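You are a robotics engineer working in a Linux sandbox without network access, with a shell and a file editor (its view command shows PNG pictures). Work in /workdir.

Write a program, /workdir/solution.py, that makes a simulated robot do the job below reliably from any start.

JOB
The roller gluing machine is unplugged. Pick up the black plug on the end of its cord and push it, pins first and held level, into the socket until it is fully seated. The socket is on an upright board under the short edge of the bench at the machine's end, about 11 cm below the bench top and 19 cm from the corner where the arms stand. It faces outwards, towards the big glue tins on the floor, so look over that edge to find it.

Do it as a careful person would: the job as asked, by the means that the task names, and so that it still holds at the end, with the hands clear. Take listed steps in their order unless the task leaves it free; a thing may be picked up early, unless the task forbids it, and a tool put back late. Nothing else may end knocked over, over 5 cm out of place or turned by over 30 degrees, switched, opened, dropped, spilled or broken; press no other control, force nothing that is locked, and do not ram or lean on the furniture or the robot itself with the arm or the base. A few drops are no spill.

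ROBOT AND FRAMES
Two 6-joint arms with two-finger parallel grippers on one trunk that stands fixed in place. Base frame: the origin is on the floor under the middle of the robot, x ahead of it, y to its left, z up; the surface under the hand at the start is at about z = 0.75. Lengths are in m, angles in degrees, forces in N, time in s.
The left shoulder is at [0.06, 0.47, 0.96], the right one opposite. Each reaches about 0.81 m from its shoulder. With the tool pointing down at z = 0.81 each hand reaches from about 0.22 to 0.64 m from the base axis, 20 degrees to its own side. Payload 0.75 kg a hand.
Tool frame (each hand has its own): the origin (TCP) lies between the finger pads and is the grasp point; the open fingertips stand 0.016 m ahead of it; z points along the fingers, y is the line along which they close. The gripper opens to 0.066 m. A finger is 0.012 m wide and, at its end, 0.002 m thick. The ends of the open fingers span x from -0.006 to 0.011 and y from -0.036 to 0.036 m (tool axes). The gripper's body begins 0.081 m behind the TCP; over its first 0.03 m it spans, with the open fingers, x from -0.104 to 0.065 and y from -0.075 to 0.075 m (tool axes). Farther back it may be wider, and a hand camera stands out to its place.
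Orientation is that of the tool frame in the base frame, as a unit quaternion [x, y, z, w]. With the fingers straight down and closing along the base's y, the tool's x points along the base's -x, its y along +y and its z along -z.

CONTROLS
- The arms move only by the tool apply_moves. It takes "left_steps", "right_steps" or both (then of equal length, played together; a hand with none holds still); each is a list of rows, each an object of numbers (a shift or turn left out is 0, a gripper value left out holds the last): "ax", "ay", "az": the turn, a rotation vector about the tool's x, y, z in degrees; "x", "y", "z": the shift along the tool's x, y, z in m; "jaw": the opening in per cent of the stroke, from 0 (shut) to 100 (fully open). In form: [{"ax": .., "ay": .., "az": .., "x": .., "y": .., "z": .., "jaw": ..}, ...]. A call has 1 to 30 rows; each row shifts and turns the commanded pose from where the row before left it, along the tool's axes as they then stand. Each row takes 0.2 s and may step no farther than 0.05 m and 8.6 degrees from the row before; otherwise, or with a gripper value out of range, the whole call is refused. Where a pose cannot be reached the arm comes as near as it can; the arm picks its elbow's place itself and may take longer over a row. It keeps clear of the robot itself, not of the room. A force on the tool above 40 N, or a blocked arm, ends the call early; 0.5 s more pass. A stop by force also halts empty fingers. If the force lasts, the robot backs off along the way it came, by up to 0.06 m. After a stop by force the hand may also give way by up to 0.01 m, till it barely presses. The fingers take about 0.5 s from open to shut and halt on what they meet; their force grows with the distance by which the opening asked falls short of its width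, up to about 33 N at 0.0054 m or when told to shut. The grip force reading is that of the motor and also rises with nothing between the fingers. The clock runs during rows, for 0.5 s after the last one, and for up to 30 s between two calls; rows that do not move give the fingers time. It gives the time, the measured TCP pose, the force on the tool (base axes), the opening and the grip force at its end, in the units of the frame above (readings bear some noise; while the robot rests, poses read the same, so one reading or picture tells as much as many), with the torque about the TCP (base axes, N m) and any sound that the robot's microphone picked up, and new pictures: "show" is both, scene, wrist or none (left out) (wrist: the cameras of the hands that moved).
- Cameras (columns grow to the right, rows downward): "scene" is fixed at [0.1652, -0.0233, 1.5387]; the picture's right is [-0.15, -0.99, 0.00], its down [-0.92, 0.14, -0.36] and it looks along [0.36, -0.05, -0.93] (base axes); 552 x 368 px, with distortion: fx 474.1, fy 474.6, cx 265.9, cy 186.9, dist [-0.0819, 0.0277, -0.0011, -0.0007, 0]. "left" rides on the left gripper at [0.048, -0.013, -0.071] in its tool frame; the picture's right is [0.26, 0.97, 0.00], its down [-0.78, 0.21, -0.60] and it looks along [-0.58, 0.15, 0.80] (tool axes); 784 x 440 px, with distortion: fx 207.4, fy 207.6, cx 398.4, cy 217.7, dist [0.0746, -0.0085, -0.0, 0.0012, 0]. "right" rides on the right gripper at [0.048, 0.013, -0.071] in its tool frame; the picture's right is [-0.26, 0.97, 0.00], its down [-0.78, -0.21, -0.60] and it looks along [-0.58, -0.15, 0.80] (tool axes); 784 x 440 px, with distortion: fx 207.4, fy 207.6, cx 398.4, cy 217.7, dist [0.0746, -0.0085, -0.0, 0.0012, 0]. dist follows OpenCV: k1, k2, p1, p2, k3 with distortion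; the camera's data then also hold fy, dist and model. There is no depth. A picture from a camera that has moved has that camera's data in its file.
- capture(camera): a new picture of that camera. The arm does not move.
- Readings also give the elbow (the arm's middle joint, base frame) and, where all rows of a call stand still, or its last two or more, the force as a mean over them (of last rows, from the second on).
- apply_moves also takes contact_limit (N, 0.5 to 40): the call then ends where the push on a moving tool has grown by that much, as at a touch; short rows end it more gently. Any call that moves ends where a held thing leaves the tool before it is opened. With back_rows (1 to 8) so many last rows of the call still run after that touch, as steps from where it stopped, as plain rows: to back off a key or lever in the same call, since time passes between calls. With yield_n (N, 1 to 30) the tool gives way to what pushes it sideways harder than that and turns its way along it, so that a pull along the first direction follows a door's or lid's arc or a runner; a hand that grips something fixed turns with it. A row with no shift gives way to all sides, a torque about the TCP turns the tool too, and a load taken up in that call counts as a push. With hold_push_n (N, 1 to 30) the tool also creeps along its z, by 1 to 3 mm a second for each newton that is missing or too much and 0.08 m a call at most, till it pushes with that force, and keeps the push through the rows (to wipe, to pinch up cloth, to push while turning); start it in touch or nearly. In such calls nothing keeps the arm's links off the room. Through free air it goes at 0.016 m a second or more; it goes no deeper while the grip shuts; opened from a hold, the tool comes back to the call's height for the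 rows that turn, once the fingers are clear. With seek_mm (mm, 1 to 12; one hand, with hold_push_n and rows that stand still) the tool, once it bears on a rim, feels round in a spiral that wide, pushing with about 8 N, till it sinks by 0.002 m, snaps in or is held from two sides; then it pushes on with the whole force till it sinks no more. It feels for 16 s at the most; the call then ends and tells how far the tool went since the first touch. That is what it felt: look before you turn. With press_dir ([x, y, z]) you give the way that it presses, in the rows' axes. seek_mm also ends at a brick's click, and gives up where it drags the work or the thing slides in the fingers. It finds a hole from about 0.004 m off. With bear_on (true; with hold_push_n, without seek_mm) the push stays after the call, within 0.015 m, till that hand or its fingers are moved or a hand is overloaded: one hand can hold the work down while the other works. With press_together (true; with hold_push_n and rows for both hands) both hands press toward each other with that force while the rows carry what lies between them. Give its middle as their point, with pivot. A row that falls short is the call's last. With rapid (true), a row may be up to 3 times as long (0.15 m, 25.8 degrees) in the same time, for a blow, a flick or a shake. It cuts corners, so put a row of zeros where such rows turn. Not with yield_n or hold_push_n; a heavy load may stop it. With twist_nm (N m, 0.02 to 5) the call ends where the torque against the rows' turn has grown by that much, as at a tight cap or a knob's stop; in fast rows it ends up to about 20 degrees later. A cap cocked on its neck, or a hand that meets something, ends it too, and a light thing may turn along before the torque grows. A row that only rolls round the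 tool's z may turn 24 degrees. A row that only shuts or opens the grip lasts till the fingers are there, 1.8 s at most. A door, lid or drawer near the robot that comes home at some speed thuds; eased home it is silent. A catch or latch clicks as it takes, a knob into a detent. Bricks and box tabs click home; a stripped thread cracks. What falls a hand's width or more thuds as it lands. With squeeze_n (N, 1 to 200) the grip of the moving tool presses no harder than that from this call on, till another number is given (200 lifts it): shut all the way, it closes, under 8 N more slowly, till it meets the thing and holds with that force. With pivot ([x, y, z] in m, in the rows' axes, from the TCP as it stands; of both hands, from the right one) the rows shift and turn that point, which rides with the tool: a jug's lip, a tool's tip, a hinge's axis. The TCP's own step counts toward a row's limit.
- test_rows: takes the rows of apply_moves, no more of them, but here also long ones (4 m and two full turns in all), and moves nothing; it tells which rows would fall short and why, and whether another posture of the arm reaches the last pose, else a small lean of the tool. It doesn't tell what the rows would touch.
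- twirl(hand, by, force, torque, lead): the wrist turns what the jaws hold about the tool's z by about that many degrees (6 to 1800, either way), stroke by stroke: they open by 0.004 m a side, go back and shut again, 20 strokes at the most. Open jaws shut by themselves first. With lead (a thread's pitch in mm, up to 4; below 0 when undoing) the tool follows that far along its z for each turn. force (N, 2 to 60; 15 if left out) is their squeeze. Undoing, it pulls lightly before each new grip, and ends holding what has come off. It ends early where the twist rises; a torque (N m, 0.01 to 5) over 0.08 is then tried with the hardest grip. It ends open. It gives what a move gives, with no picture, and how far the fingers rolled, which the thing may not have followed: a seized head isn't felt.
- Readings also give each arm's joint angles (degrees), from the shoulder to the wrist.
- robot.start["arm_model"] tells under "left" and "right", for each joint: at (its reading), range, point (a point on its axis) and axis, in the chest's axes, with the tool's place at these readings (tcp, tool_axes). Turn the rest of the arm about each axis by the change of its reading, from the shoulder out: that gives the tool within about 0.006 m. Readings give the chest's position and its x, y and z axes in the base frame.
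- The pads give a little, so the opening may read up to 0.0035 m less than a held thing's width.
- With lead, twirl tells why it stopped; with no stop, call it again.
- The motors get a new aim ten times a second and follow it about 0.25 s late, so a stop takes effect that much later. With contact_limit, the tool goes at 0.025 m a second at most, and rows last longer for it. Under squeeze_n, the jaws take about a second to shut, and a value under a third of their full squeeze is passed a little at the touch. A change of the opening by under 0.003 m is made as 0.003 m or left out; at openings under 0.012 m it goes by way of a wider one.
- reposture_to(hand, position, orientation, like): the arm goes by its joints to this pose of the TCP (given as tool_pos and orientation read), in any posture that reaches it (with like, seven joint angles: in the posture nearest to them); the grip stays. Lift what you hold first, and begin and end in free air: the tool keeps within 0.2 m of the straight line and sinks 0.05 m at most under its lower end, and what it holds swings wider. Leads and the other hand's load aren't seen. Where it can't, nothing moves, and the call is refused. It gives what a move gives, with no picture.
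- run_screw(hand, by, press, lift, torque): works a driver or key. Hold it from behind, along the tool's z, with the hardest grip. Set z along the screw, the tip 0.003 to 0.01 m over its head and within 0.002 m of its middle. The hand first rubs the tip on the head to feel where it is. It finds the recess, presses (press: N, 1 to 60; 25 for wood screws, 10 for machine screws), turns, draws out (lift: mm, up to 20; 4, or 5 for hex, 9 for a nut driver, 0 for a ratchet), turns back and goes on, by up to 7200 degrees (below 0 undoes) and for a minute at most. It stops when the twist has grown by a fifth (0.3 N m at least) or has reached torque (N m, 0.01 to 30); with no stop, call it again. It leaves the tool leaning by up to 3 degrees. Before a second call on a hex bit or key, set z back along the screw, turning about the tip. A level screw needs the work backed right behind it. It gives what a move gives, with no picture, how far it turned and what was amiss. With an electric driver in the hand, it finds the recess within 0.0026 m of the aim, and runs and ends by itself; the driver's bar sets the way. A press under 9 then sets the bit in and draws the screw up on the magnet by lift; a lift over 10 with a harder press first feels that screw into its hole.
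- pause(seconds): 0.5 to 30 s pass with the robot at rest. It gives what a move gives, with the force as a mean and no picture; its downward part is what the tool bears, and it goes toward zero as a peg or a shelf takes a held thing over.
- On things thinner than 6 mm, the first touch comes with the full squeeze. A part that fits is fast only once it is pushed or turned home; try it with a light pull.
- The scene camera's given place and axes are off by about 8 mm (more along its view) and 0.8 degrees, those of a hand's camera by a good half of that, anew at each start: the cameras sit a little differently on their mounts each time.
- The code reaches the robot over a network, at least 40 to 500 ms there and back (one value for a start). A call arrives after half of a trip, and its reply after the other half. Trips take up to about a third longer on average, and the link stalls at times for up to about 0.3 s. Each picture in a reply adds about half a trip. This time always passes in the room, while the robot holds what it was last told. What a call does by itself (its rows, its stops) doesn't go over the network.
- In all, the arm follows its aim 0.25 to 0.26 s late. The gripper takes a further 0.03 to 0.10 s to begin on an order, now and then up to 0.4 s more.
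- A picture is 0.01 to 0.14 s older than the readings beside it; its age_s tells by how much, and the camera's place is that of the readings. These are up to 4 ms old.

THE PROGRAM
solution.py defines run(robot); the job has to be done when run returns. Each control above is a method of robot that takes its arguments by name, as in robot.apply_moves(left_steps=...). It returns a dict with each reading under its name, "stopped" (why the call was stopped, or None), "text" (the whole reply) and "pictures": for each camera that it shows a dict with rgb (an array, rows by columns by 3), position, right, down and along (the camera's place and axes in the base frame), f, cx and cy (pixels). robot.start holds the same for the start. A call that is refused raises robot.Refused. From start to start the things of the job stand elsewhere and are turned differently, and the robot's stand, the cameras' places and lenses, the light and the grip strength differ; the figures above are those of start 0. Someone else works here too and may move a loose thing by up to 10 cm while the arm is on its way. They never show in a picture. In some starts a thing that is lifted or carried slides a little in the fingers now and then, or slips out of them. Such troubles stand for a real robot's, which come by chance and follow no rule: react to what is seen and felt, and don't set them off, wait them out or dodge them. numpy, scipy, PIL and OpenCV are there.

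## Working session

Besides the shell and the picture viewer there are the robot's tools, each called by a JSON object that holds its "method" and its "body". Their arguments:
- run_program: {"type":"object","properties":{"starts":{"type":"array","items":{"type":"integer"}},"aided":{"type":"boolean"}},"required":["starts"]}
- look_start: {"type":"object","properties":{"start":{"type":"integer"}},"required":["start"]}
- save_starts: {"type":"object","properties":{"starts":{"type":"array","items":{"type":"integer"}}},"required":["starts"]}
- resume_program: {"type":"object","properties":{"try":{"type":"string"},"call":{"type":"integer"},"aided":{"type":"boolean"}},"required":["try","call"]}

Start 0 reads:
time_s: 0.0
left_tool_pos: [0.3418, 0.0934, 1.0131]
left_orientation: [0.0, 1.0, 0.005, -0.004]
left_force: [0.0, 0.7, 1.0]
left_wrist_torque: [0.09, 0.01, -0.06]
left_width: 0.0661
left_grip_force: 0.1
left_joint angles: [53.2, 23.2, 0.0, 66.7, 0.0, 90.8, 53.2]
left_elbow: [0.163, 0.332, 1.2121]
right_tool_pos: [0.3615, -0.2092, 1.0539]
right_orientation: [-0.001, 1.0, -0.003, -0.004]
right_force: [-0.3, -1.1, -1.9]
right_wrist_torque: [0.07, -0.03, -0.01]
right_width: 0.0661
right_grip_force: 0.1
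right_joint angles: [40.8, 8.0, 0.0, 81.0, 0.2, 91.6, 40.7]
right_elbow: [0.1368, -0.4041, 1.2489]
chest position: [0.0001, -0.0, 0.9599]
chest axes: [[1.0, 0.0004, 0.0], [-0.0004, 1.0, 0.0], [0.0, 0.0, 1.0]]
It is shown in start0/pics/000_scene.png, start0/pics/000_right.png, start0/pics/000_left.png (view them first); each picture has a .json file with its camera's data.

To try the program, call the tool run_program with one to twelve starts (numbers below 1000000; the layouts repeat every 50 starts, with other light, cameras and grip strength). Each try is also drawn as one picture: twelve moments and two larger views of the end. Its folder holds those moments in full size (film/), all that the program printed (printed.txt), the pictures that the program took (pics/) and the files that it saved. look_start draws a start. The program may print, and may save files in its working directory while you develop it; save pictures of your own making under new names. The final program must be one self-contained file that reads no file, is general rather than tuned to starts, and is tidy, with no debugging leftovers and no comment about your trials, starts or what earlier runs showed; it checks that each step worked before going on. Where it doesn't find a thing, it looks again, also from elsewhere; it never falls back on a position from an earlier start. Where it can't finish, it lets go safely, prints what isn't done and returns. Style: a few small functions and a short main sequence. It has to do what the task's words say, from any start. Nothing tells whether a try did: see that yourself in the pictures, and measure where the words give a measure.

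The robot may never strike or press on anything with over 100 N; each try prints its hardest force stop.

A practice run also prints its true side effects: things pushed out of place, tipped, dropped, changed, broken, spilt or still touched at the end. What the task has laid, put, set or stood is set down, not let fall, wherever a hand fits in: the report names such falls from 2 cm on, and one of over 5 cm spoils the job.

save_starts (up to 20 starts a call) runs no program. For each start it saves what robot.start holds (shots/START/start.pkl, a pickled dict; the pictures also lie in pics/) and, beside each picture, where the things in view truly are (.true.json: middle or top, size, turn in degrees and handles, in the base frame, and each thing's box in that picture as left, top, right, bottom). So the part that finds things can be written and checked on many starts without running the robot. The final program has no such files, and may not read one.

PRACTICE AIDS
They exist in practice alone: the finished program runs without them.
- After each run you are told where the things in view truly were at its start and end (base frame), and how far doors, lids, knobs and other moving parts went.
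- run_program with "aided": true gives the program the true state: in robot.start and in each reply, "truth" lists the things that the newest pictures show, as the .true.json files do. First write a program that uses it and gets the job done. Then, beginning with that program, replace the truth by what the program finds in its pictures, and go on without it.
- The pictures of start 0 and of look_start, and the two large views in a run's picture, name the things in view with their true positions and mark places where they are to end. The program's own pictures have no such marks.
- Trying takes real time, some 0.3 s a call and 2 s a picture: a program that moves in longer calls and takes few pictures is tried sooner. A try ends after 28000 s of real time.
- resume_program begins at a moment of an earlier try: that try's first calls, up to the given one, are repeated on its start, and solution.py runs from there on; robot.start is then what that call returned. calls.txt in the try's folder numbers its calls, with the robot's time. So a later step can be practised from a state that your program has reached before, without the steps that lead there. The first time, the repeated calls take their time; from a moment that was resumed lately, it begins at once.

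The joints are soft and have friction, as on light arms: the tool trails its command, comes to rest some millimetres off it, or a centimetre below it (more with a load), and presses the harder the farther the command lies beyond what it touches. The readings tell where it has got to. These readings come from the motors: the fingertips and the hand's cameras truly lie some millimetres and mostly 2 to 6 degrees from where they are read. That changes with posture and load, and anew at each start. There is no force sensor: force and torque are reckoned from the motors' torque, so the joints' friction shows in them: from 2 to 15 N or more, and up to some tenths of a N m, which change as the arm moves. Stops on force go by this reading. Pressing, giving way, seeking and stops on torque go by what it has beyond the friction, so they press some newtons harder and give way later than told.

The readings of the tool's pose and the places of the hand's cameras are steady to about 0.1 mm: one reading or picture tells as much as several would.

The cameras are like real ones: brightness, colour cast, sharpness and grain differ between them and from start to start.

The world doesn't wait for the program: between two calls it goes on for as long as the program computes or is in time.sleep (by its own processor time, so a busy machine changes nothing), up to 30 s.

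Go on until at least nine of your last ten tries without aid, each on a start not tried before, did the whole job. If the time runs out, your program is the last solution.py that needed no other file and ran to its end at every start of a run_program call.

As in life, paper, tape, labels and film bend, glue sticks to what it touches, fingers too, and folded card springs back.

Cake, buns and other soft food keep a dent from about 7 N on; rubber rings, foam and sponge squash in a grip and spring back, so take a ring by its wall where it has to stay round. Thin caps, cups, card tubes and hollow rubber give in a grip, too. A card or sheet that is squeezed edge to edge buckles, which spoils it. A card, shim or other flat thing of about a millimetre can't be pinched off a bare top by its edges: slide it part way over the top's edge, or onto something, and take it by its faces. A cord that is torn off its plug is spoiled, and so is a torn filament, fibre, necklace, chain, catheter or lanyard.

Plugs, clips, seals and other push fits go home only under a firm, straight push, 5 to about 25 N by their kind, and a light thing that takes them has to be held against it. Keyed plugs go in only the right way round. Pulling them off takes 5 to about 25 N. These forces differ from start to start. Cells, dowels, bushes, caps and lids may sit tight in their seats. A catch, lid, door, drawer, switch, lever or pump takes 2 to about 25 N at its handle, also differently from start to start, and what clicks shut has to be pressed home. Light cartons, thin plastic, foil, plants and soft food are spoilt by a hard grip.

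```bash
cd /workdir && ls -laR . | head -50 && cat start0/pics/*.json
```

```text
.:
total 16
drwxr-xr-x  4 agent agent 4096 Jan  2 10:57 .
drwxr-xr-x 22 root  root  4096 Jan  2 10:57 ..
drwxr-xr-x  2 agent agent 4096 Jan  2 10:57 pics
drwxr-xr-x  3 agent agent 4096 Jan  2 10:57 start0

./pics:
total 8
drwxr-xr-x 2 agent agent 4096 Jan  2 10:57 .
drwxr-xr-x 4 agent agent 4096 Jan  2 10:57 ..

./start0:
total 12
drwxr-xr-x 3 agent agent 4096 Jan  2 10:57 .
drwxr-xr-x 4 agent agent 4096 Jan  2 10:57 ..
drwxr-xr-x 2 agent agent 4096 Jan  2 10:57 pics

./start0/pics:
total 1196
drwxr-xr-x 2 agent agent   4096 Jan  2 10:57 .
drwxr-xr-x 3 agent agent   4096 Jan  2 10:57 ..
-rw-r--r-- 1 agent agent    273 Jan  1  1970 000_left.json
-rw-r--r-- 1 agent agent 450193 Jan  1  1970 000_left.png
-rw-r--r-- 1 agent agent    274 Jan  1  1970 000_right.json
-rw-r--r-- 1 agent agent 427059 Jan  1  1970 000_right.png
-rw-r--r-- 1 agent agent    280 Jan  1  1970 000_scene.json
-rw-r--r-- 1 agent agent 323135 Jan  1  1970 000_scene.png
{"position": [0.2939, 0.0791, 1.085], "right": [-0.2566, 0.9664, 0.0121], "down": [0.7797, 0.1996, 0.5935], "along": [0.5711, 0.1618, -0.8048], "f": 207.4, "cx": 398.4, "cy": 217.7, "fy": 207.6, "dist": [0.0746, -0.0085, -0.0, 0.0012, 0], "model": "radial", "age_s": 0.042}{"position": [0.3149, -0.1953, 1.124], "right": [0.2542, 0.9672, -0.0072], "down": [0.782, -0.2012, 0.5898], "along": [0.569, -0.1556, -0.8075], "f": 207.4, "cx": 398.4, "cy": 217.7, "fy": 207.6, "dist": [0.0746, -0.0085, -0.0, 0.0012, 0], "model": "radial", "age_s": 0.026}{"position": [0.1652, -0.0233, 1.5387], "right": [-0.1474, -0.9891, 0.0], "down": [-0.9212, 0.1372, -0.3641], "along": [0.3602, -0.0537, -0.9313], "f": 474.1, "cx": 265.9, "cy": 186.9, "fy": 474.6, "dist": [-0.0819, 0.0277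, -0.0011, -0.0007, 0], "model": "radial", "age_s": 0.038}
```

View /workdir/start0/pics/000_scene.png

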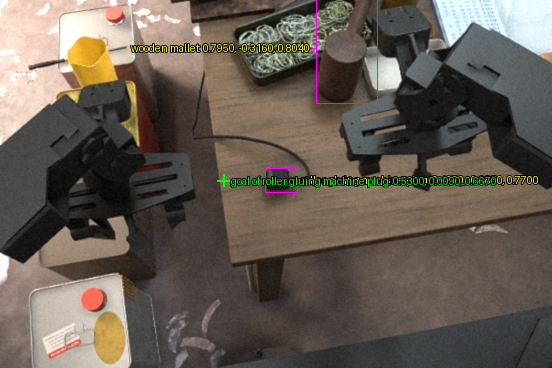

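View /workdir/start0/pics/000_right.png

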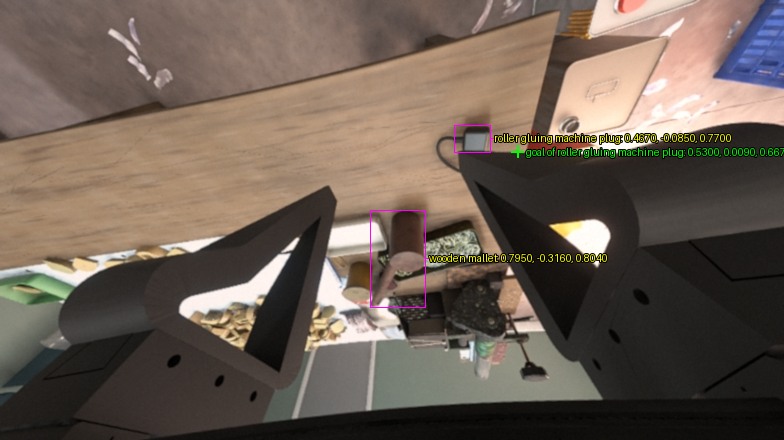

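View /workdir/start0/pics/000_left.png

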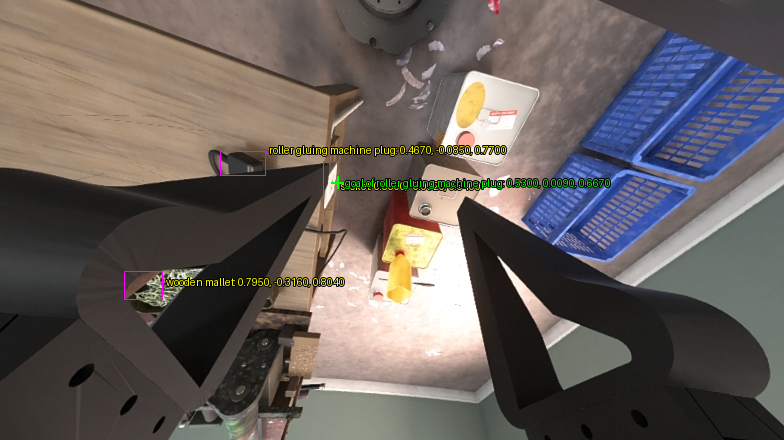

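{"method": "save_starts", "body": {"starts": [0,1,2,3,4,5,6,7,8,9,10,11,12,13,14,15,16,17,18,19]}}

```text
shots/0: start.pkl, pics/000_scene.true.json, pics/000_right.true.json, pics/000_left.true.json
shots/1: start.pkl, pics/000_scene.true.json, pics/000_right.true.json, pics/000_left.true.json
shots/2: start.pkl, pics/000_scene.true.json, pics/000_right.true.json, pics/000_left.true.json
shots/3: start.pkl, pics/000_scene.true.json, pics/000_right.true.json, pics/000_left.true.json
shots/4: start.pkl, pics/000_scene.true.json, pics/000_right.true.json, pics/000_left.true.json
shots/5: start.pkl, pics/000_scene.true.json, pics/000_right.true.json, pics/000_left.true.json
shots/6: start.pkl, pics/000_scene.true.json, pics/000_right.true.json, pics/000_left.true.json
shots/7: start.pkl, pics/000_scene.true.json, pics/000_right.true.json, pics/000_left.true.json
shots/8: start.pkl, pics/000_scene.true.json, pics/000_right.true.json, pics/000_left.true.json
shots/9: start.pkl, pics/000_scene.true.json, pics/000_right.true.json, pics/000_left.true.json
shots/10: start.pkl, pics/000_scene.true.json, pics/000_right.true.json, pics/000_left.true.json
shots/11: start.pkl, pics/000_scene.true.json, pics/000_right.true.json, pics/000_left.true.json
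shots/12: start.pkl, pics/000_scene.true.json, pics/000_right.true.json, pics/000_left.true.json
shots/13: start.pkl, pics/000_scene.true.json, pics/000_right.true.json, pics/000_left.true.json
shots/14: start.pkl, pics/000_scene.true.json, pics/000_right.true.json, pics/000_left.true.json
shots/15: start.pkl, pics/000_scene.true.json, pics/000_right.true.json, pics/000_left.true.json
shots/16: start.pkl, pics/000_scene.true.json, pics/000_right.true.json, pics/000_left.true.json
shots/17: start.pkl, pics/000_scene.true.json, pics/000_right.true.json, pics/000_left.true.json
shots/18: start.pkl, pics/000_scene.true.json, pics/000_right.true.json, pics/000_left.true.json
shots/19: start.pkl, pics/000_scene.true.json, pics/000_right.true.json, pics/000_left.true.json
```

```bash
cd /workdir && ls -R shots | head -40; nproc; free -g; python3 -c "import cv2, scipy, numpy; print(cv2.__version__, scipy.__version__, numpy.__version__)"; pip list 2>/dev/null
```

```text
shots:
0
1
10
11
12
13
14
15
16
17
18
19
2
3
4
5
6
7
8
9

shots/0:
pics
start.pkl

shots/0/pics:
000_left.json
000_left.png
000_left.true.json
000_right.json
000_right.png
000_right.true.json
000_scene.json
000_scene.png
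000_scene.true.json

shots/1:
pics
start.pkl
2
               total        used        free      shared  buff/cache   available
Mem:               3           0           3           0           0           3
Swap:              0           0           0
4.12.0 1.16.1 2.3.5
```

```bash
cd /workdir && cat shots/0/pics/*.true.json; echo; python3 -c "
import pickle, pprint
d=pickle.load(open('shots/0/start.pkl','rb'))
for k,v in d.items():
    if k=='pictures':
        for c,p in v.items(): print(c,{a:(b if a!='rgb' else b.shape) for a,b in p.items()})
    else:
        print(k, end=': '); pprint.pprint(v, width=200)
"; python3 -m pip list 2>/dev/null; which gcc g++; python3 --version
```

```text
{"time_s": 0.0, "things": [{"name": "roller gluing machine plug", "centre": [0.467, -0.085, 0.77], "size": [0.036, 0.04, 0.043], "yaw": -4.0, "tilt": 21, "foot_top_z": [0.743, 0.797], "box": [220, 151, 265, 175]}, {"name": "socket", "centre": [0.53, -0.002, 0.64], "size": [0.084, 0.084, 0.022], "yaw": -180.0, "tilt": 90, "foot_top_z": [0.598, 0.682], "box": [323, 161, 337, 209]}, {"name": "wooden mallet", "centre": [0.795, -0.316, 0.804], "size": [0.399, 0.078, 0.12], "yaw": 151.0, "tilt": 3, "foot_top_z": [0.733, 0.874], "box": [124, 271, 162, 299]}]}{"time_s": 0.0, "things": [{"name": "roller gluing machine plug", "centre": [0.467, -0.085, 0.77], "size": [0.036, 0.04, 0.043], "yaw": -4.0, "tilt": 21, "foot_top_z": [0.743, 0.797], "box": [454, 125, 490, 152]}, {"name": "socket", "centre": [0.53, -0.002, 0.64], "size": [0.084, 0.084, 0.022], "yaw": -180.0, "tilt": 90, "foot_top_z": [0.598, 0.682]}, {"name": "wooden mallet", "centre": [0.795, -0.316, 0.804], "size": [0.399, 0.078, 0.12], "yaw": 151.0, "tilt": 3, "foot_top_z": [0.733, 0.874], "box": [370, 210, 425, 307]}]}{"time_s":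 0.0, "things": [{"name": "roller gluing machine plug", "centre": [0.467, -0.085, 0.77], "size": [0.036, 0.04, 0.043], "yaw": -4.0, "tilt": 21, "foot_top_z": [0.743, 0.797], "box": [265, 168, 297, 192]}, {"name": "socket", "centre": [0.53, -0.002, 0.64], "size": [0.084, 0.084, 0.022], "yaw": -180.0, "tilt": 90, "foot_top_z": [0.598, 0.682]}, {"name": "wooden mallet", "centre": [0.795, -0.316, 0.804], "size": [0.399, 0.078, 0.12], "yaw": 151.0, "tilt": 3, "foot_top_z": [0.733, 0.874], "box": [316, -12, 377, 103]}]}
stopped: None
text: ('time_s: 0.0\n'
 'left_tool_pos: [0.3418, 0.0934, 1.0131]\n'
 'left_orientation: [0.0, 1.0, 0.005, -0.004]\n'
 'left_force: [0.0, 0.7, 1.0]\n'
 'left_wrist_torque: [0.09, 0.01, -0.06]\n'
 'left_width: 0.0661\n'
 'left_grip_force: 0.1\n'
 'left_joint angles: [53.2, 23.2, 0.0, 66.7, 0.0, 90.8, 53.2]\n'
 'left_elbow: [0.163, 0.332, 1.2121]\n'
 'right_tool_pos: [0.3615, -0.2092, 1.0539]\n'
 'right_orientation: [-0.001, 1.0, -0.003, -0.004]\n'
 'right_force: [-0.3, -1.1, -1.9]\n'
 'right_wrist_torque: [0.07, -0.03, -0.01]\n'
 'right_width: 0.0661\n'
 'right_grip_force: 0.1\n'
 'right_joint angles: [40.8, 8.0, 0.0, 81.0, 0.2, 91.6, 40.7]\n'
 'right_elbow: [0.1368, -0.4041, 1.2489]\n'
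 'chest position: [0.0001, -0.0, 0.9599]\n'
 'chest axes: [[1.0, 0.0004, 0.0], [-0.0004, 1.0, 0.0], [0.0, 0.0, 1.0]]')
time_s: 0.0
left_tool_pos: [0.3418, 0.0934, 1.0131]
left_orientation: [0.0, 1.0, 0.005, -0.004]
left_force: [0.0, 0.7, 1.0]
left_wrist_torque: [0.09, 0.01, -0.06]
left_width: 0.0661
left_grip_force: 0.1
left_joint angles: [53.2, 23.2, 0.0, 66.7, 0.0, 90.8, 53.2]
left_elbow: [0.163, 0.332, 1.2121]
right_tool_pos: [0.3615, -0.2092, 1.0539]
right_orientation: [-0.001, 1.0, -0.003, -0.004]
right_force: [-0.3, -1.1, -1.9]
right_wrist_torque: [0.07, -0.03, -0.01]
right_width: 0.0661
right_grip_force: 0.1
right_joint angles: [40.8, 8.0, 0.0, 81.0, 0.2, 91.6, 40.7]
right_elbow: [0.1368, -0.4041, 1.2489]
chest position: [0.0001, -0.0, 0.9599]
chest axes: [[1.0, 0.0004, 0.0], [-0.0004, 1.0, 0.0], [0.0, 0.0, 1.0]]
scene {'position': array([ 0.1652, -0.0233,  1.5387]), 'right': array([-0.1474, -0.9891,  0.    ]), 'down': array([-0.9212,  0.1372, -0.3641]), 'along': array([ 0.3602, -0.0537, -0.9313]), 'f': 474.1, 'cx': 265.9, 'cy': 186.9, 'fy': 474.6, 'dist': array([-0.0819,  0.0277, -0.0011, -0.0007,  0.    ]), 'model': 'radial', 'age_s': 0.038, 'rgb': (368, 552, 3)}
right {'position': array([ 0.3149, -0.1953,  1.124 ]), 'right': array([ 0.2542,  0.9672, -0.0072]), 'down': array([ 0.782 , -0.2012,  0.5898]), 'along': array([ 0.569 , -0.1556, -0.8075]), 'f': 207.4, 'cx': 398.4, 'cy': 217.7, 'fy': 207.6, 'dist': array([ 0.0746, -0.0085, -0.    ,  0.0012,  0.    ]), 'model': 'radial', 'age_s': 0.026, 'rgb': (440, 784, 3)}
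left {'position': array([0.2939, 0.0791, 1.085 ]), 'right': array([-0.2566,  0.9664,  0.0121]), 'down': array([0.7797, 0.1996, 0.5935]), 'along': array([ 0.5711,  0.1618, -0.8048]), 'f': 207.4, 'cx': 398.4, 'cy': 217.7, 'fy': 207.6, 'dist': array([ 0.0746, -0.0085, -0.    ,  0.0012,  0.    ]), 'model': 'radial', 'age_s': 0.042, 'rgb': (440, 784, 3)}
arm_model: {'left': {'at': [53.21, 23.21, 0.0, 66.69, -0.02, 90.84, 53.16],
          'axis': [[0.0, 0.0, -1.0], [0.8008, 0.5989, 0.0], [0.0, 0.0, 0.0], [0.8008, 0.5989, 0.0], [-0.5989, 0.8008, -0.0017], [0.8008, 0.5989, 0.0004], [0.0074, -0.0106, 0.9999]],
          'point': [[0.06, 0.47, -0.0481], [0.06, 0.47, 0.0], [0.06, 0.47, 0.0], [0.1636, 0.3315, 0.2523], [0.2834, 0.1713, 0.2526], [0.3432, 0.0912, 0.2528], [0.3425, 0.0924, 0.148]],
          'range': [[-175.0, 175.0], [-104.0, 70.0], [0.0, 0.0], [2.0, 178.0], [-175.0, 175.0], [-105.0, 126.0], [-175.0, 175.0]],
          'slides': [False, False, False, False, False, False, False],
          'tcp': [0.3418, 0.0934, 0.053],
          'tool_axes': [[-1.0, 0.0001, 0.0066], [0.0001, 0.9999, 0.0106], [-0.0066, 0.0106, -0.9999]]},
 'right': {'at': [40.76, 8.01, 0.0, 81.05, 0.18, 91.57, 40.67],
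           'axis': [[0.0, 0.0, 1.0], [-0.6529, 0.7574, 0.0], [0.0, 0.0, 0.0], [-0.6529, 0.7574, 0.0], [0.7573, 0.6528, 0.0163], [-0.6529, 0.7574, 0.0031], [-0.0104, -0.0048, -0.9999]],
           'point': [[0.06, -0.47, -0.048], [0.06, -0.47, 0.0], [0.06, -0.47, 0.0], [0.1363, -0.4042, 0.2888], [0.2878, -0.2736, 0.292], [0.3636, -0.2083, 0.2937], [0.3625, -0.2089, 0.1889]],
           'range': [[-175.0, 175.0], [-104.0, 70.0], [0.0, 0.0], [2.0, 178.0], [-175.0, 175.0], [-105.0, 126.0], [-175.0, 175.0]],
           'slides': [False, False, False, False, False, False, False],
           'tcp': [0.3616, -0.2093, 0.0939],
           'tool_axes': [[-1.0, -0.0008, 0.0096], [-0.0008, 1.0, -0.0048], [-0.0096, -0.0048, -0.9999]]}}
Python 3.13.15which: no gcc in (/usr/local/sbin:/usr/local/bin:/usr/sbin:/usr/bin:/sbin:/bin)
which: no g++ in (/usr/local/sbin:/usr/local/bin:/usr/sbin:/usr/bin:/sbin:/bin)
```

{"method": "save_starts", "body": {"starts": [20,21,22,23,24,25,26,27,28,29]}}

```text
shots/20: start.pkl, pics/000_scene.true.json, pics/000_right.true.json, pics/000_left.true.json
shots/21: start.pkl, pics/000_scene.true.json, pics/000_right.true.json, pics/000_left.true.json
shots/22: start.pkl, pics/000_scene.true.json, pics/000_right.true.json, pics/000_left.true.json
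shots/23: start.pkl, pics/000_scene.true.json, pics/000_right.true.json, pics/000_left.true.json
shots/24: start.pkl, pics/000_scene.true.json, pics/000_right.true.json, pics/000_left.true.json
shots/25: start.pkl, pics/000_scene.true.json, pics/000_right.true.json, pics/000_left.true.json
shots/26: start.pkl, pics/000_scene.true.json, pics/000_right.true.json, pics/000_left.true.json
shots/27: start.pkl, pics/000_scene.true.json, pics/000_right.true.json, pics/000_left.true.json
shots/28: start.pkl, pics/000_scene.true.json, pics/000_right.true.json, pics/000_left.true.json
shots/29: start.pkl, pics/000_scene.true.json, pics/000_right.true.json, pics/000_left.true.json
```

```bash
cd /workdir && cat > summ.py <<'E'
import pickle, json, numpy as np, cv2
for s in range(30):
    d=pickle.load(open(f'shots/{s}/start.pkl','rb'))
    th={}
    for c in ['scene','left','right']:
        for t in json.load(open(f'shots/{s}/pics/000_{c}.true.json'))['things']: th[t['name']]=t
    p=th['roller gluing machine plug']; k=th.get('socket',{})
    print(s,'plug',p['centre'],p['size'],p['yaw'],p['tilt'],p['foot_top_z'],'| sock',k.get('centre'),k.get('yaw'),k.get('tilt'),'| L',d['left_tool_pos'],'R',d['right_tool_pos'], np.round(d['scene']['position'],3))
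ims=[cv2.imread(f'shots/{s}/pics/000_scene.png') for s in range(30)]
for j in range(3):
    rows=[np.hstack([cv2.resize(i,(552,368)) for i in ims[j*9+r*3:j*9+r*3+3]]) for r in range(3)]
    cv2.imwrite(f'/tmp/sc{j}.png',np.vstack(rows))
E
python3 summ.py
```

```text
Traceback (most recent call last):
  File "/workdir/summ.py", line 8, in <module>
    print(s,'plug',p['centre'],p['size'],p['yaw'],p['tilt'],p['foot_top_z'],'| sock',k.get('centre'),k.get('yaw'),k.get('tilt'),'| L',d['left_tool_pos'],'R',d['right_tool_pos'], np.round(d['scene']['position'],3))
                                                                                                                                                                                           ~^^^^^^^^^
KeyError: 'scene'
```

```bash
cd /workdir && python3 -c "
import pickle
d=pickle.load(open('shots/0/start.pkl','rb')); print(d.keys())"; sed -i "s/d\['scene'\]/d['pictures']['scene']/" summ.py; python3 summ.py
```

```text
dict_keys(['stopped', 'text', 'time_s', 'left_tool_pos', 'left_orientation', 'left_force', 'left_wrist_torque', 'left_width', 'left_grip_force', 'left_joint angles', 'left_elbow', 'right_tool_pos', 'right_orientation', 'right_force', 'right_wrist_torque', 'right_width', 'right_grip_force', 'right_joint angles', 'right_elbow', 'chest position', 'chest axes', 'pictures', 'arm_model'])
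0 plug [0.467, -0.085, 0.77] [0.036, 0.04, 0.043] -4.0 21 [0.743, 0.797] | sock [0.53, -0.002, 0.64] -180.0 90 | L [0.3418, 0.0934, 1.0131] R [0.3615, -0.2092, 1.0539] [ 0.165 -0.023  1.539]
1 plug [0.493, -0.085, 0.771] [0.036, 0.04, 0.043] -123.0 4 [0.749, 0.794] | sock [0.48, -0.002, 0.64] -180.0 90 | L [0.2764, 0.0899, 1.0637] R [0.357, -0.2189, 1.0409] [ 0.448 -0.154  1.588]
2 plug [0.475, -0.037, 0.771] [0.036, 0.04, 0.043] 89.0 0 [0.75, 0.793] | sock [0.43, 0.048, 0.64] -180.0 90 | L [0.2746, 0.0944, 1.0554] R [0.3918, -0.1458, 0.9785] [ 0.236 -0.023  1.573]
3 plug [0.443, -0.06, 0.766] [0.036, 0.04, 0.043] -55.0 45 [0.737, 0.795] | sock [0.48, -0.002, 0.64] -180.0 90 | L [0.3426, 0.0899, 0.9884] R [0.3221, -0.148, 1.0266] [ 0.365 -0.078  1.572]
4 plug [0.511, -0.056, 0.771] [0.036, 0.04, 0.043] -125.0 1 [0.75, 0.793] | sock [0.48, 0.048, 0.64] -180.0 90 | L [0.3334, 0.121, 1.0506] R [0.3292, -0.1293, 1.0009] [0.488 0.11  1.574]
5 plug [0.492, -0.132, 0.771] [0.036, 0.04, 0.043] 168.0 0 [0.75, 0.793] | sock [0.48, -0.002, 0.64] -180.0 90 | L [0.3443, 0.0841, 1.0047] R [0.4187, -0.2747, 1.0087] [ 0.568 -0.054  1.557]
6 plug [0.482, -0.089, 0.771] [0.036, 0.04, 0.043] 101.0 0 [0.75, 0.793] | sock [0.48, -0.002, 0.64] -180.0 90 | L [0.402, 0.1146, 0.9691] R [0.37, -0.1949, 1.0082] [0.588 0.025 1.534]
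7 plug [0.447, -0.17, 0.771] [0.036, 0.04, 0.043] 151.0 5 [0.748, 0.795] | sock [0.43, -0.002, 0.64] -180.0 90 | L [0.344, 0.0832, 0.9734] R [0.4672, -0.3793, 1.0108] [ 0.143 -0.019  1.61 ]
8 plug [0.396, -0.041, 0.766] [0.036, 0.04, 0.043] -54.0 45 [0.737, 0.795] | sock [0.48, -0.002, 0.64] -180.0 90 | L [0.3432, 0.0886, 0.989] R [0.3125, -0.1685, 1.0625] [0.067 0.002 1.54 ]
9 plug [0.523, -0.135, 0.771] [0.036, 0.04, 0.043] -85.0 6 [0.748, 0.795] | sock [0.53, -0.052, 0.64] -180.0 90 | L [0.3421, 0.0924, 0.9951] R [0.353, -0.2244, 1.0607] [0.647 0.011 1.533]
10 plug [0.326, -0.178, 0.769] [0.036, 0.04, 0.043] 14.0 27 [0.741, 0.798] | sock [0.43, -0.052, 0.64] -180.0 90 | L [0.2847, 0.0587, 1.0574] R [0.3805, -0.314, 1.0573] [ 1.000e-03 -1.360e-01  1.576e+00]
11 plug [0.457, -0.192, 0.77] [0.036, 0.04, 0.043] 68.0 25 [0.742, 0.798] | sock [0.43, -0.052, 0.64] -180.0 90 | L [0.3525, 0.0261, 0.9615] R [0.3926, -0.3606, 0.9844] [ 0.18  -0.22   1.604]
12 plug [0.452, -0.167, 0.771] [0.036, 0.04, 0.043] 116.0 14 [0.745, 0.797] | sock [0.43, -0.002, 0.64] -180.0 90 | L [0.2855, 0.0531, 1.061] R [0.4459, -0.3502, 1.0381] [ 0.184 -0.016  1.607]
13 plug [0.396, -0.082, 0.771] [0.036, 0.04, 0.043] -163.0 1 [0.75, 0.793] | sock [0.48, 0.048, 0.64] -180.0 90 | L [0.3256, 0.1405, 1.0119] R [0.3331, -0.1197, 1.0081] [0.478 0.064 1.558]
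14 plug [0.483, -0.047, 0.771] [0.036, 0.04, 0.043] 91.0 0 [0.75, 0.793] | sock [0.48, -0.002, 0.64] -180.0 90 | L [0.3836, 0.1666, 0.9803] R [0.3594, -0.2128, 0.9811] [ 0.144 -0.078  1.526]
15 plug [0.377, -0.032, 0.769] [0.036, 0.04, 0.043] 8.0 27 [0.741, 0.798] | sock [0.48, -0.002, 0.64] -180.0 90 | L [0.3216, 0.1483, 1.0162] R [0.3139, -0.1641, 1.0581] [ 0.156 -0.087  1.562]
16 plug [0.519, -0.174, 0.771] [0.036, 0.04, 0.043] 170.0 3 [0.749, 0.794] | sock [0.53, -0.002, 0.64] -180.0 90 | L [0.3373, 0.1083, 0.9926] R [0.4013, -0.2568, 1.0353] [ 0.179 -0.048  1.554]
17 plug [0.393, -0.076, 0.771] [0.036, 0.04, 0.043] -167.0 5 [0.748, 0.795] | sock [0.43, -0.002, 0.64] -180.0 90 | L [0.3314, 0.1255, 1.0514] R [0.3263, -0.1377, 0.9941] [0.095 0.153 1.53 ]
18 plug [0.445, 0.02, 0.771] [0.036, 0.04, 0.043] 49.0 1 [0.75, 0.793] | sock [0.48, 0.048, 0.64] -180.0 90 | L [0.3707, 0.1928, 0.9768] R [0.2721, -0.1008, 1.0705] [0.554 0.058 1.547]
19 plug [0.42, -0.109, 0.771] [0.036, 0.04, 0.043] -99.0 4 [0.749, 0.794] | sock [0.48, -0.002, 0.64] -180.0 90 | L [0.3461, 0.0757, 1.0181] R [0.3758, -0.1835, 1.0069] [ 0.19 -0.03  1.56]
20 plug [0.31, -0.077, 0.769] [0.036, 0.04, 0.043] -84.0 30 [0.74, 0.798] | sock [0.43, -0.002, 0.64] -180.0 90 | L [0.3394, 0.0977, 0.9709] R [0.4399, -0.2886, 0.9894] [-0.04   0.111  1.932]
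21 plug [0.469, -0.149, 0.771] [0.036, 0.04, 0.043] 87.0 4 [0.749, 0.794] | sock [0.48, -0.052, 0.64] -180.0 90 | L [0.2878, 0.0379, 1.0714] R [0.371, -0.3006, 1.0609] [ 0.656 -0.404  1.866]
22 plug [0.427, -0.121, 0.769] [0.036, 0.04, 0.043] 57.0 27 [0.741, 0.798] | sock [0.48, -0.002, 0.64] -180.0 90 | L [0.3422, 0.0862, 0.968] R [0.3835, -0.2562, 1.0518] [0.39  0.026 1.573]
23 plug [0.505, -0.136, 0.769] [0.036, 0.04, 0.043] 46.0 28 [0.741, 0.798] | sock [0.48, -0.002, 0.64] -180.0 90 | L [0.3979, 0.1282, 0.967] R [0.4174, -0.2625, 1.024] [ 0.628 -0.039  1.547]
24 plug [0.39, -0.097, 0.771] [0.036, 0.04, 0.043] 95.0 2 [0.749, 0.794] | sock [0.48, -0.002, 0.64] -180.0 90 | L [0.3456, 0.0781, 0.9644] R [0.3798, -0.1751, 0.9798] [ 0.129 -0.222  1.535]
25 plug [0.415, -0.074, 0.771] [0.036, 0.04, 0.043] 102.0 0 [0.75, 0.793] | sock [0.43, -0.002, 0.64] -180.0 90 | L [0.3931, 0.1417, 0.9764] R [0.3745, -0.1849, 1.0203] [ 0.165 -0.219  1.53 ]
26 plug [0.494, -0.135, 0.771] [0.036, 0.04, 0.043] -157.0 7 [0.748, 0.795] | sock [0.48, 0.048, 0.64] -180.0 90 | L [0.3242, 0.1416, 1.0228] R [0.4445, -0.2755, 0.9847] [ 0.238 -0.131  1.587]
27 plug [0.378, -0.165, 0.77] [0.036, 0.04, 0.043] 64.0 27 [0.741, 0.798] | sock [0.48, -0.052, 0.64] -180.0 90 | L [0.3469, 0.0708, 0.9871] R [0.3576, -0.2164, 1.0165] [ 0.359 -0.022  1.58 ]
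28 plug [0.326, -0.056, 0.769] [0.036, 0.04, 0.043] 26.0 29 [0.74, 0.798] | sock [0.43, 0.048, 0.64] -180.0 90 | L [0.3158, 0.1612, 1.0545] R [0.3374, -0.1068, 1.0007] [ 0.076 -0.094  1.552]
29 plug [0.557, -0.243, 0.771] [0.036, 0.04, 0.043] 115.0 9 [0.747, 0.796] | sock [0.53, -0.052, 0.64] -180.0 90 | L [0.2816, 0.0701, 1.061] R [0.4046, -0.3738, 1.0012] [ 0.606 -0.171  1.647]
```

View /tmp/sc0.png

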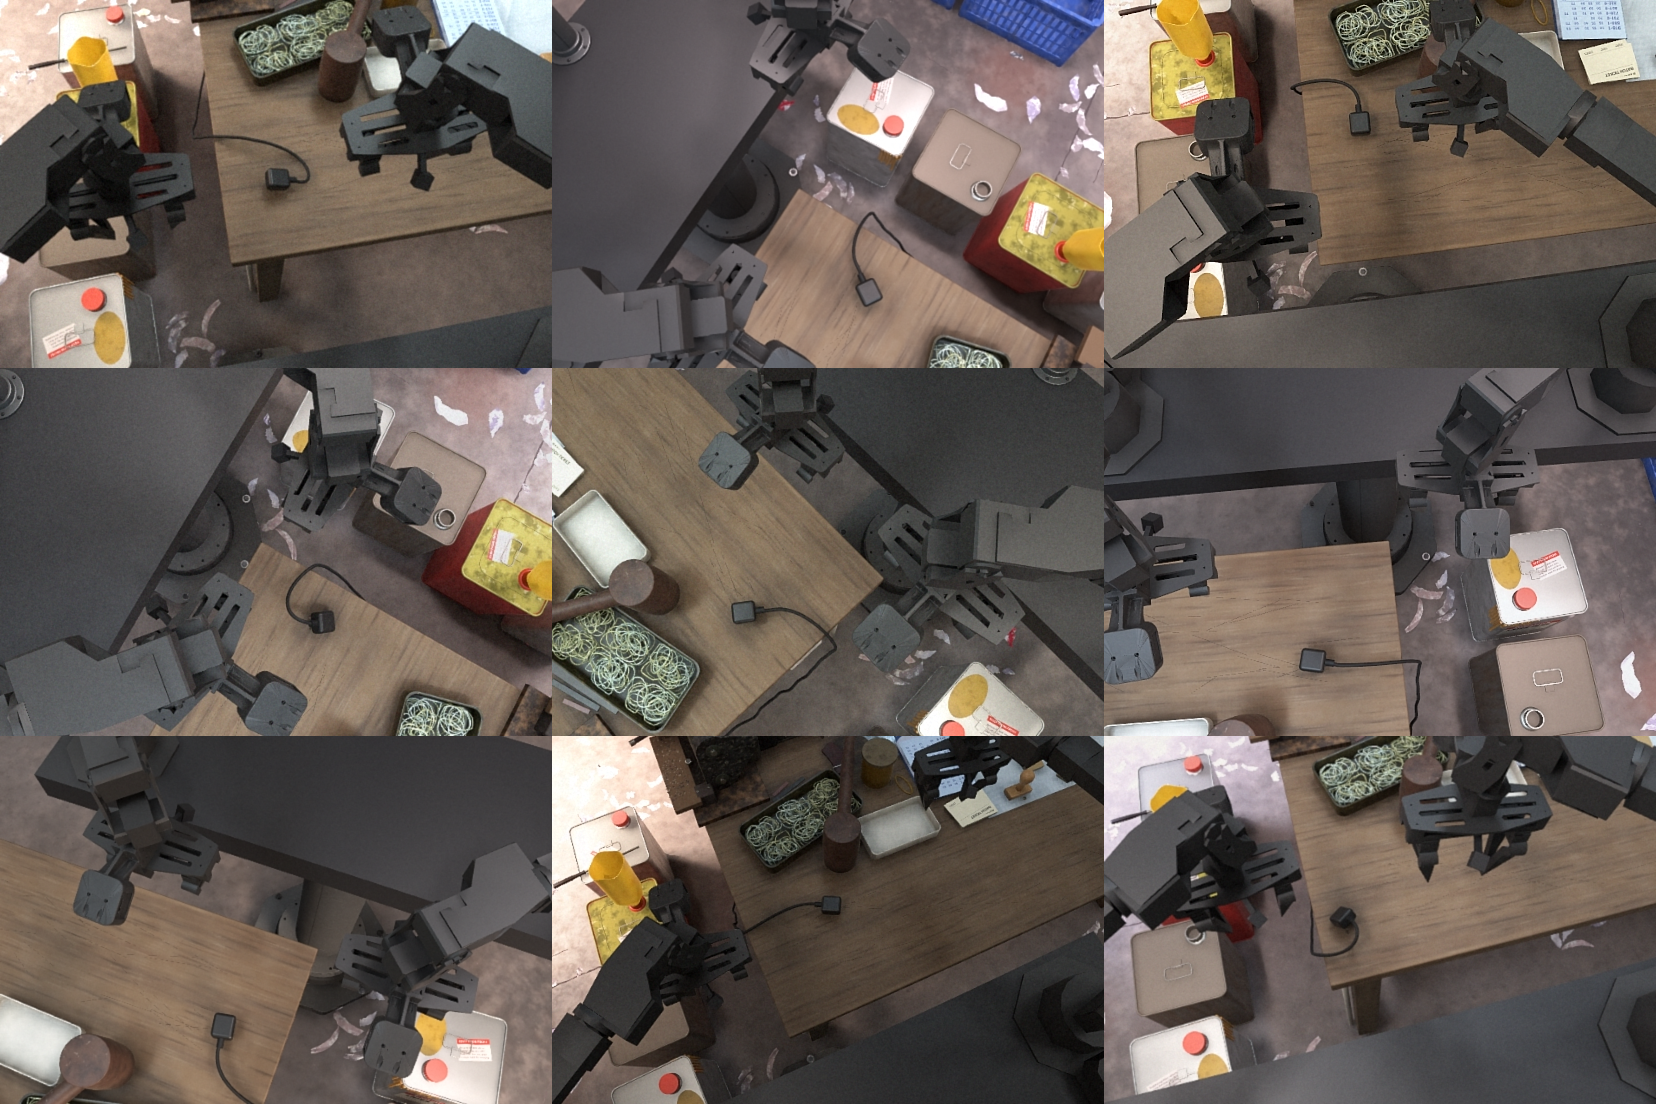

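View /tmp/sc1.png

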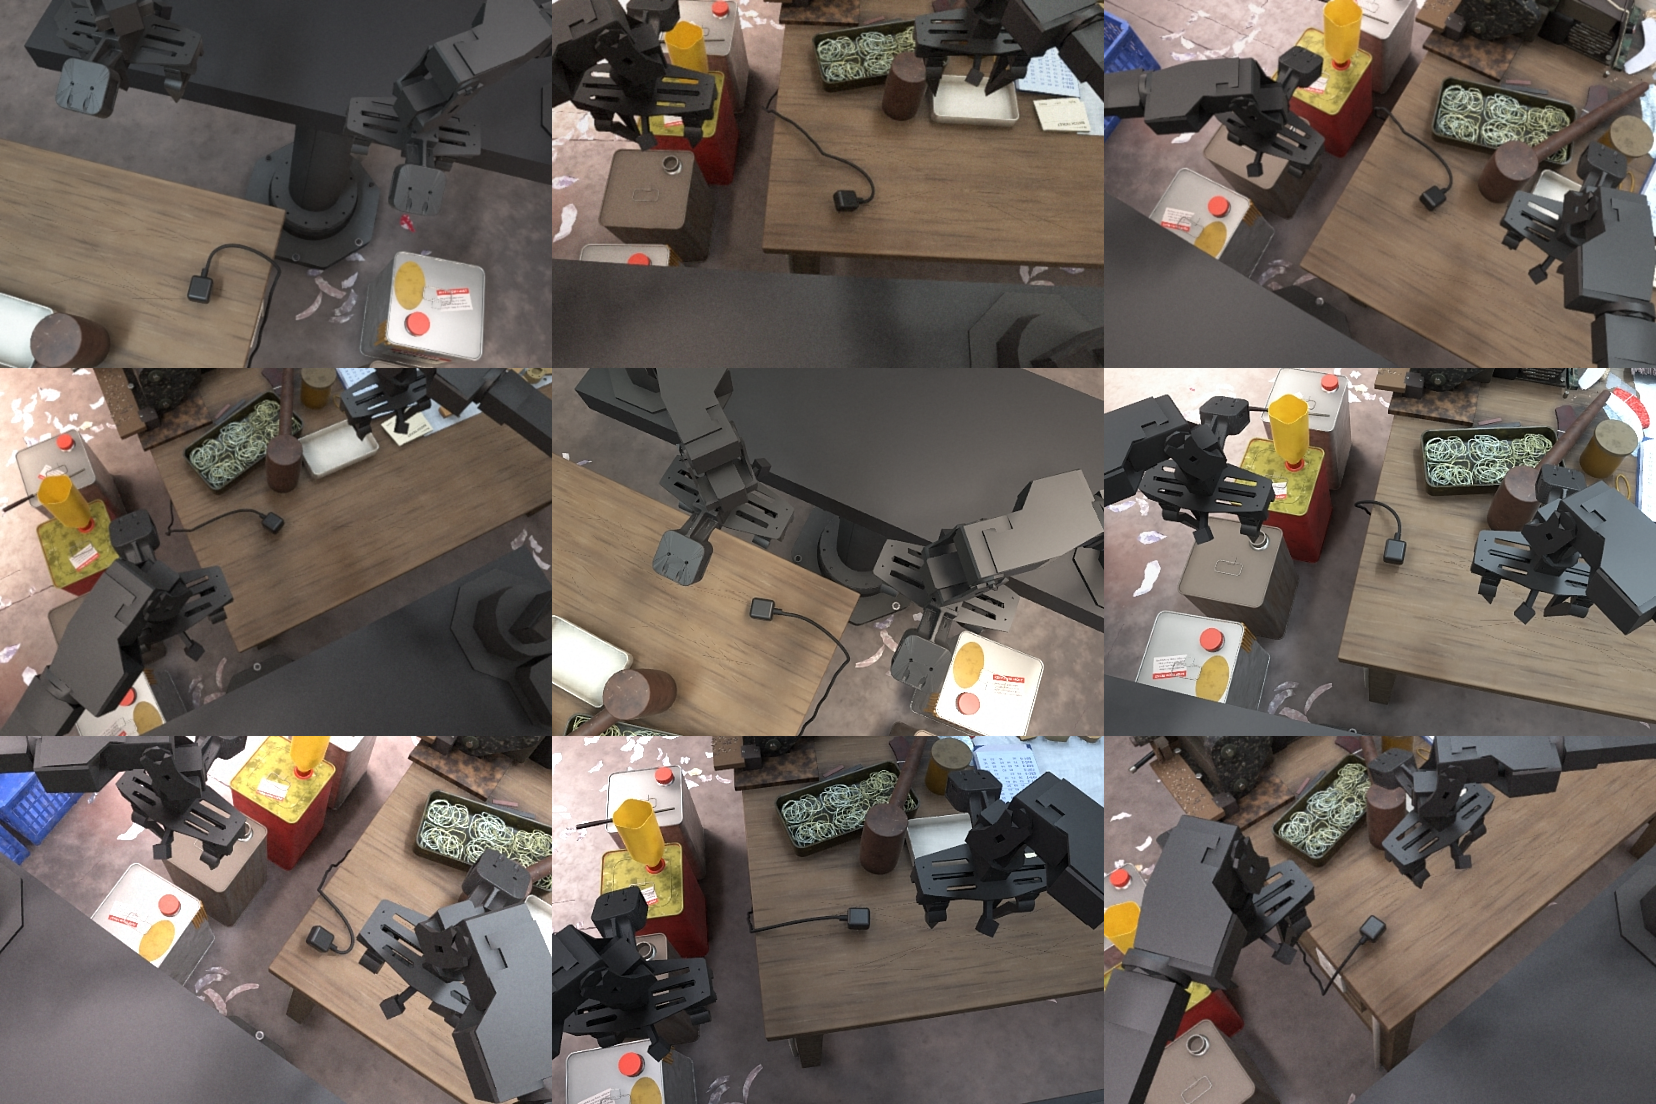

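View /tmp/sc2.png

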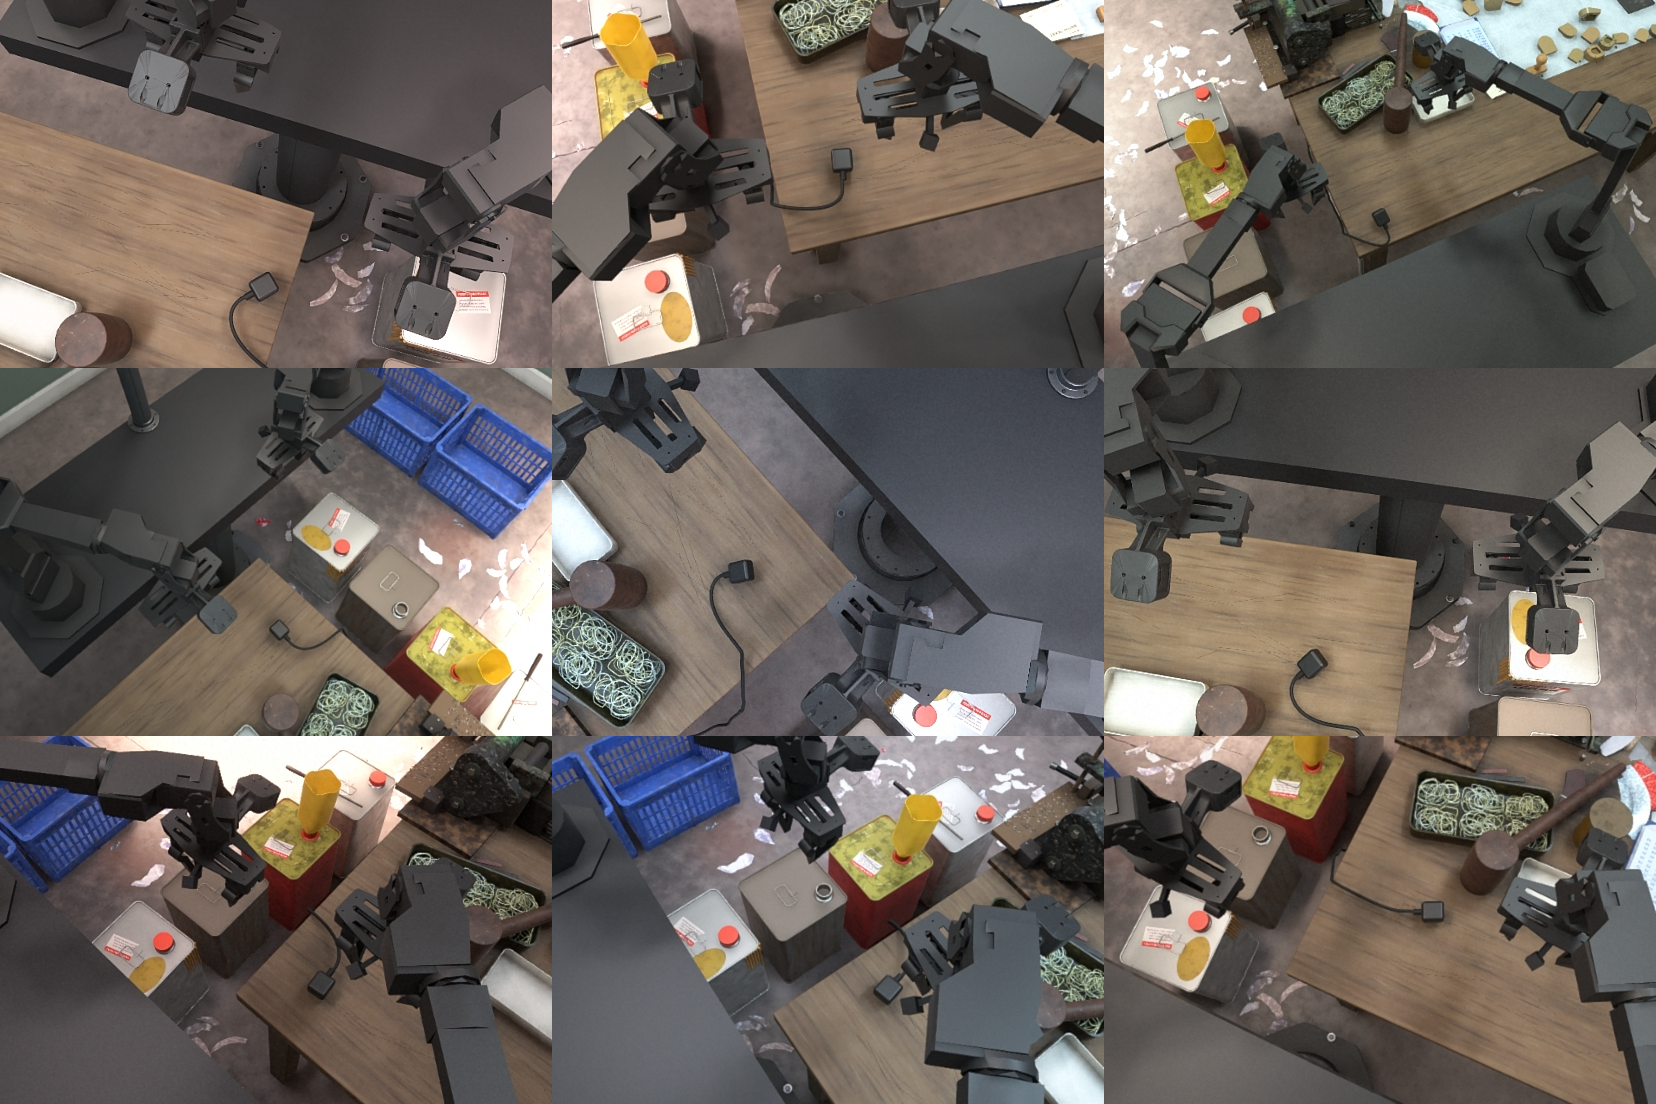

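```bash
cd /workdir && cat > solution.py <<'E'
import numpy as np, pickle
from scipy.spatial.transform import Rotation as Rot

def pose(r,h):
    return np.array(r[h+'_tool_pos']), Rot.from_quat(r[h+'_orientation']).as_matrix()

def rows_to(p0,R0,p1,R1,step=0.04,turn=7.5,jaw=None):
    rv=Rot.from_matrix(R0.T@R1).as_rotvec()
    n=int(max(1,np.ceil(np.linalg.norm(p1-p0)/step),np.ceil(np.degrees(np.linalg.norm(rv))/turn)))
    rows=[];R=R0
    for i in range(n):
        d=R.T@(p1-p0)/n; a=np.degrees(rv/n)
        row=dict(x=d[0],y=d[1],z=d[2],ax=a[0],ay=a[1],az=a[2])
        if jaw is not None: row['jaw']=jaw
        rows.append({k:float(v) for k,v in row.items()}); R=R@Rot.from_rotvec(rv/n).as_matrix()
    return rows

def frame(z,x):
    z=np.array(z,float);z/=np.linalg.norm(z);x=np.array(x,float);x-=z*(x@z);x/=np.linalg.norm(x)
    return np.c_[x,np.cross(z,x),z]

def run(robot):
    r=robot.start; log=[]
    th={t['name']:t for t in r['truth']}
    print(r['truth'])
    plug=np.array(th['roller gluing machine plug']['centre']); sock=np.array(th['socket']['centre'])
    cmd=list(pose(r,'left'))
    p,R=pose(r,'right')
    r=robot.apply_moves(right_steps=rows_to(p,R,np.array([0.36,-0.40,1.03]),R))
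    def go(p,R,show='wrist',**k):
        rows=rows_to(cmd[0],cmd[1],np.array(p),R)
        print(robot.test_rows(left_steps=rows)['text'])
        r=robot.apply_moves(left_steps=rows+[{}],show=show,**k)
        cmd[:]=[np.array(p),R]
        pm,Rm=pose(r,'left')
        print('cmd',np.round(p,4),'err',np.round((pm-p)*1000,1),np.round(Rot.from_matrix(Rm@R.T).as_rotvec(degrees=True),2),r['stopped'],r['left_joint angles'],r['left_force'])
        log.append(r)
        return r
    D=frame([0,0,-1],[-1,0,0])
    go(plug+[0,0,0.13],D)
    go(plug+[0,0,0.06],D)
    r=go(plug+[0,0,0.06],D,show='none')
    print(r['text'])
    go(plug+[0,0,0.06],frame([0,0,-1],[0,1,0]))
    go(plug+[0,0,0.12],frame([0,0,-1],[0,1,0]))
    go(sock+[0,0.14,0.25],frame([0,-1,-1],[0,0,1]) if 0 else frame([0,0,-1],[0,1,0]))
    go(sock+[0,0.14,0.12],frame([0,-0.5,-1],[0,1,0]))
    go(sock+[0,0.12,0.05],frame([0,-1,-0.5],[0,1,0]))
    pickle.dump(log,open('log.pkl','wb'))
E
```

```text
(no output)
```

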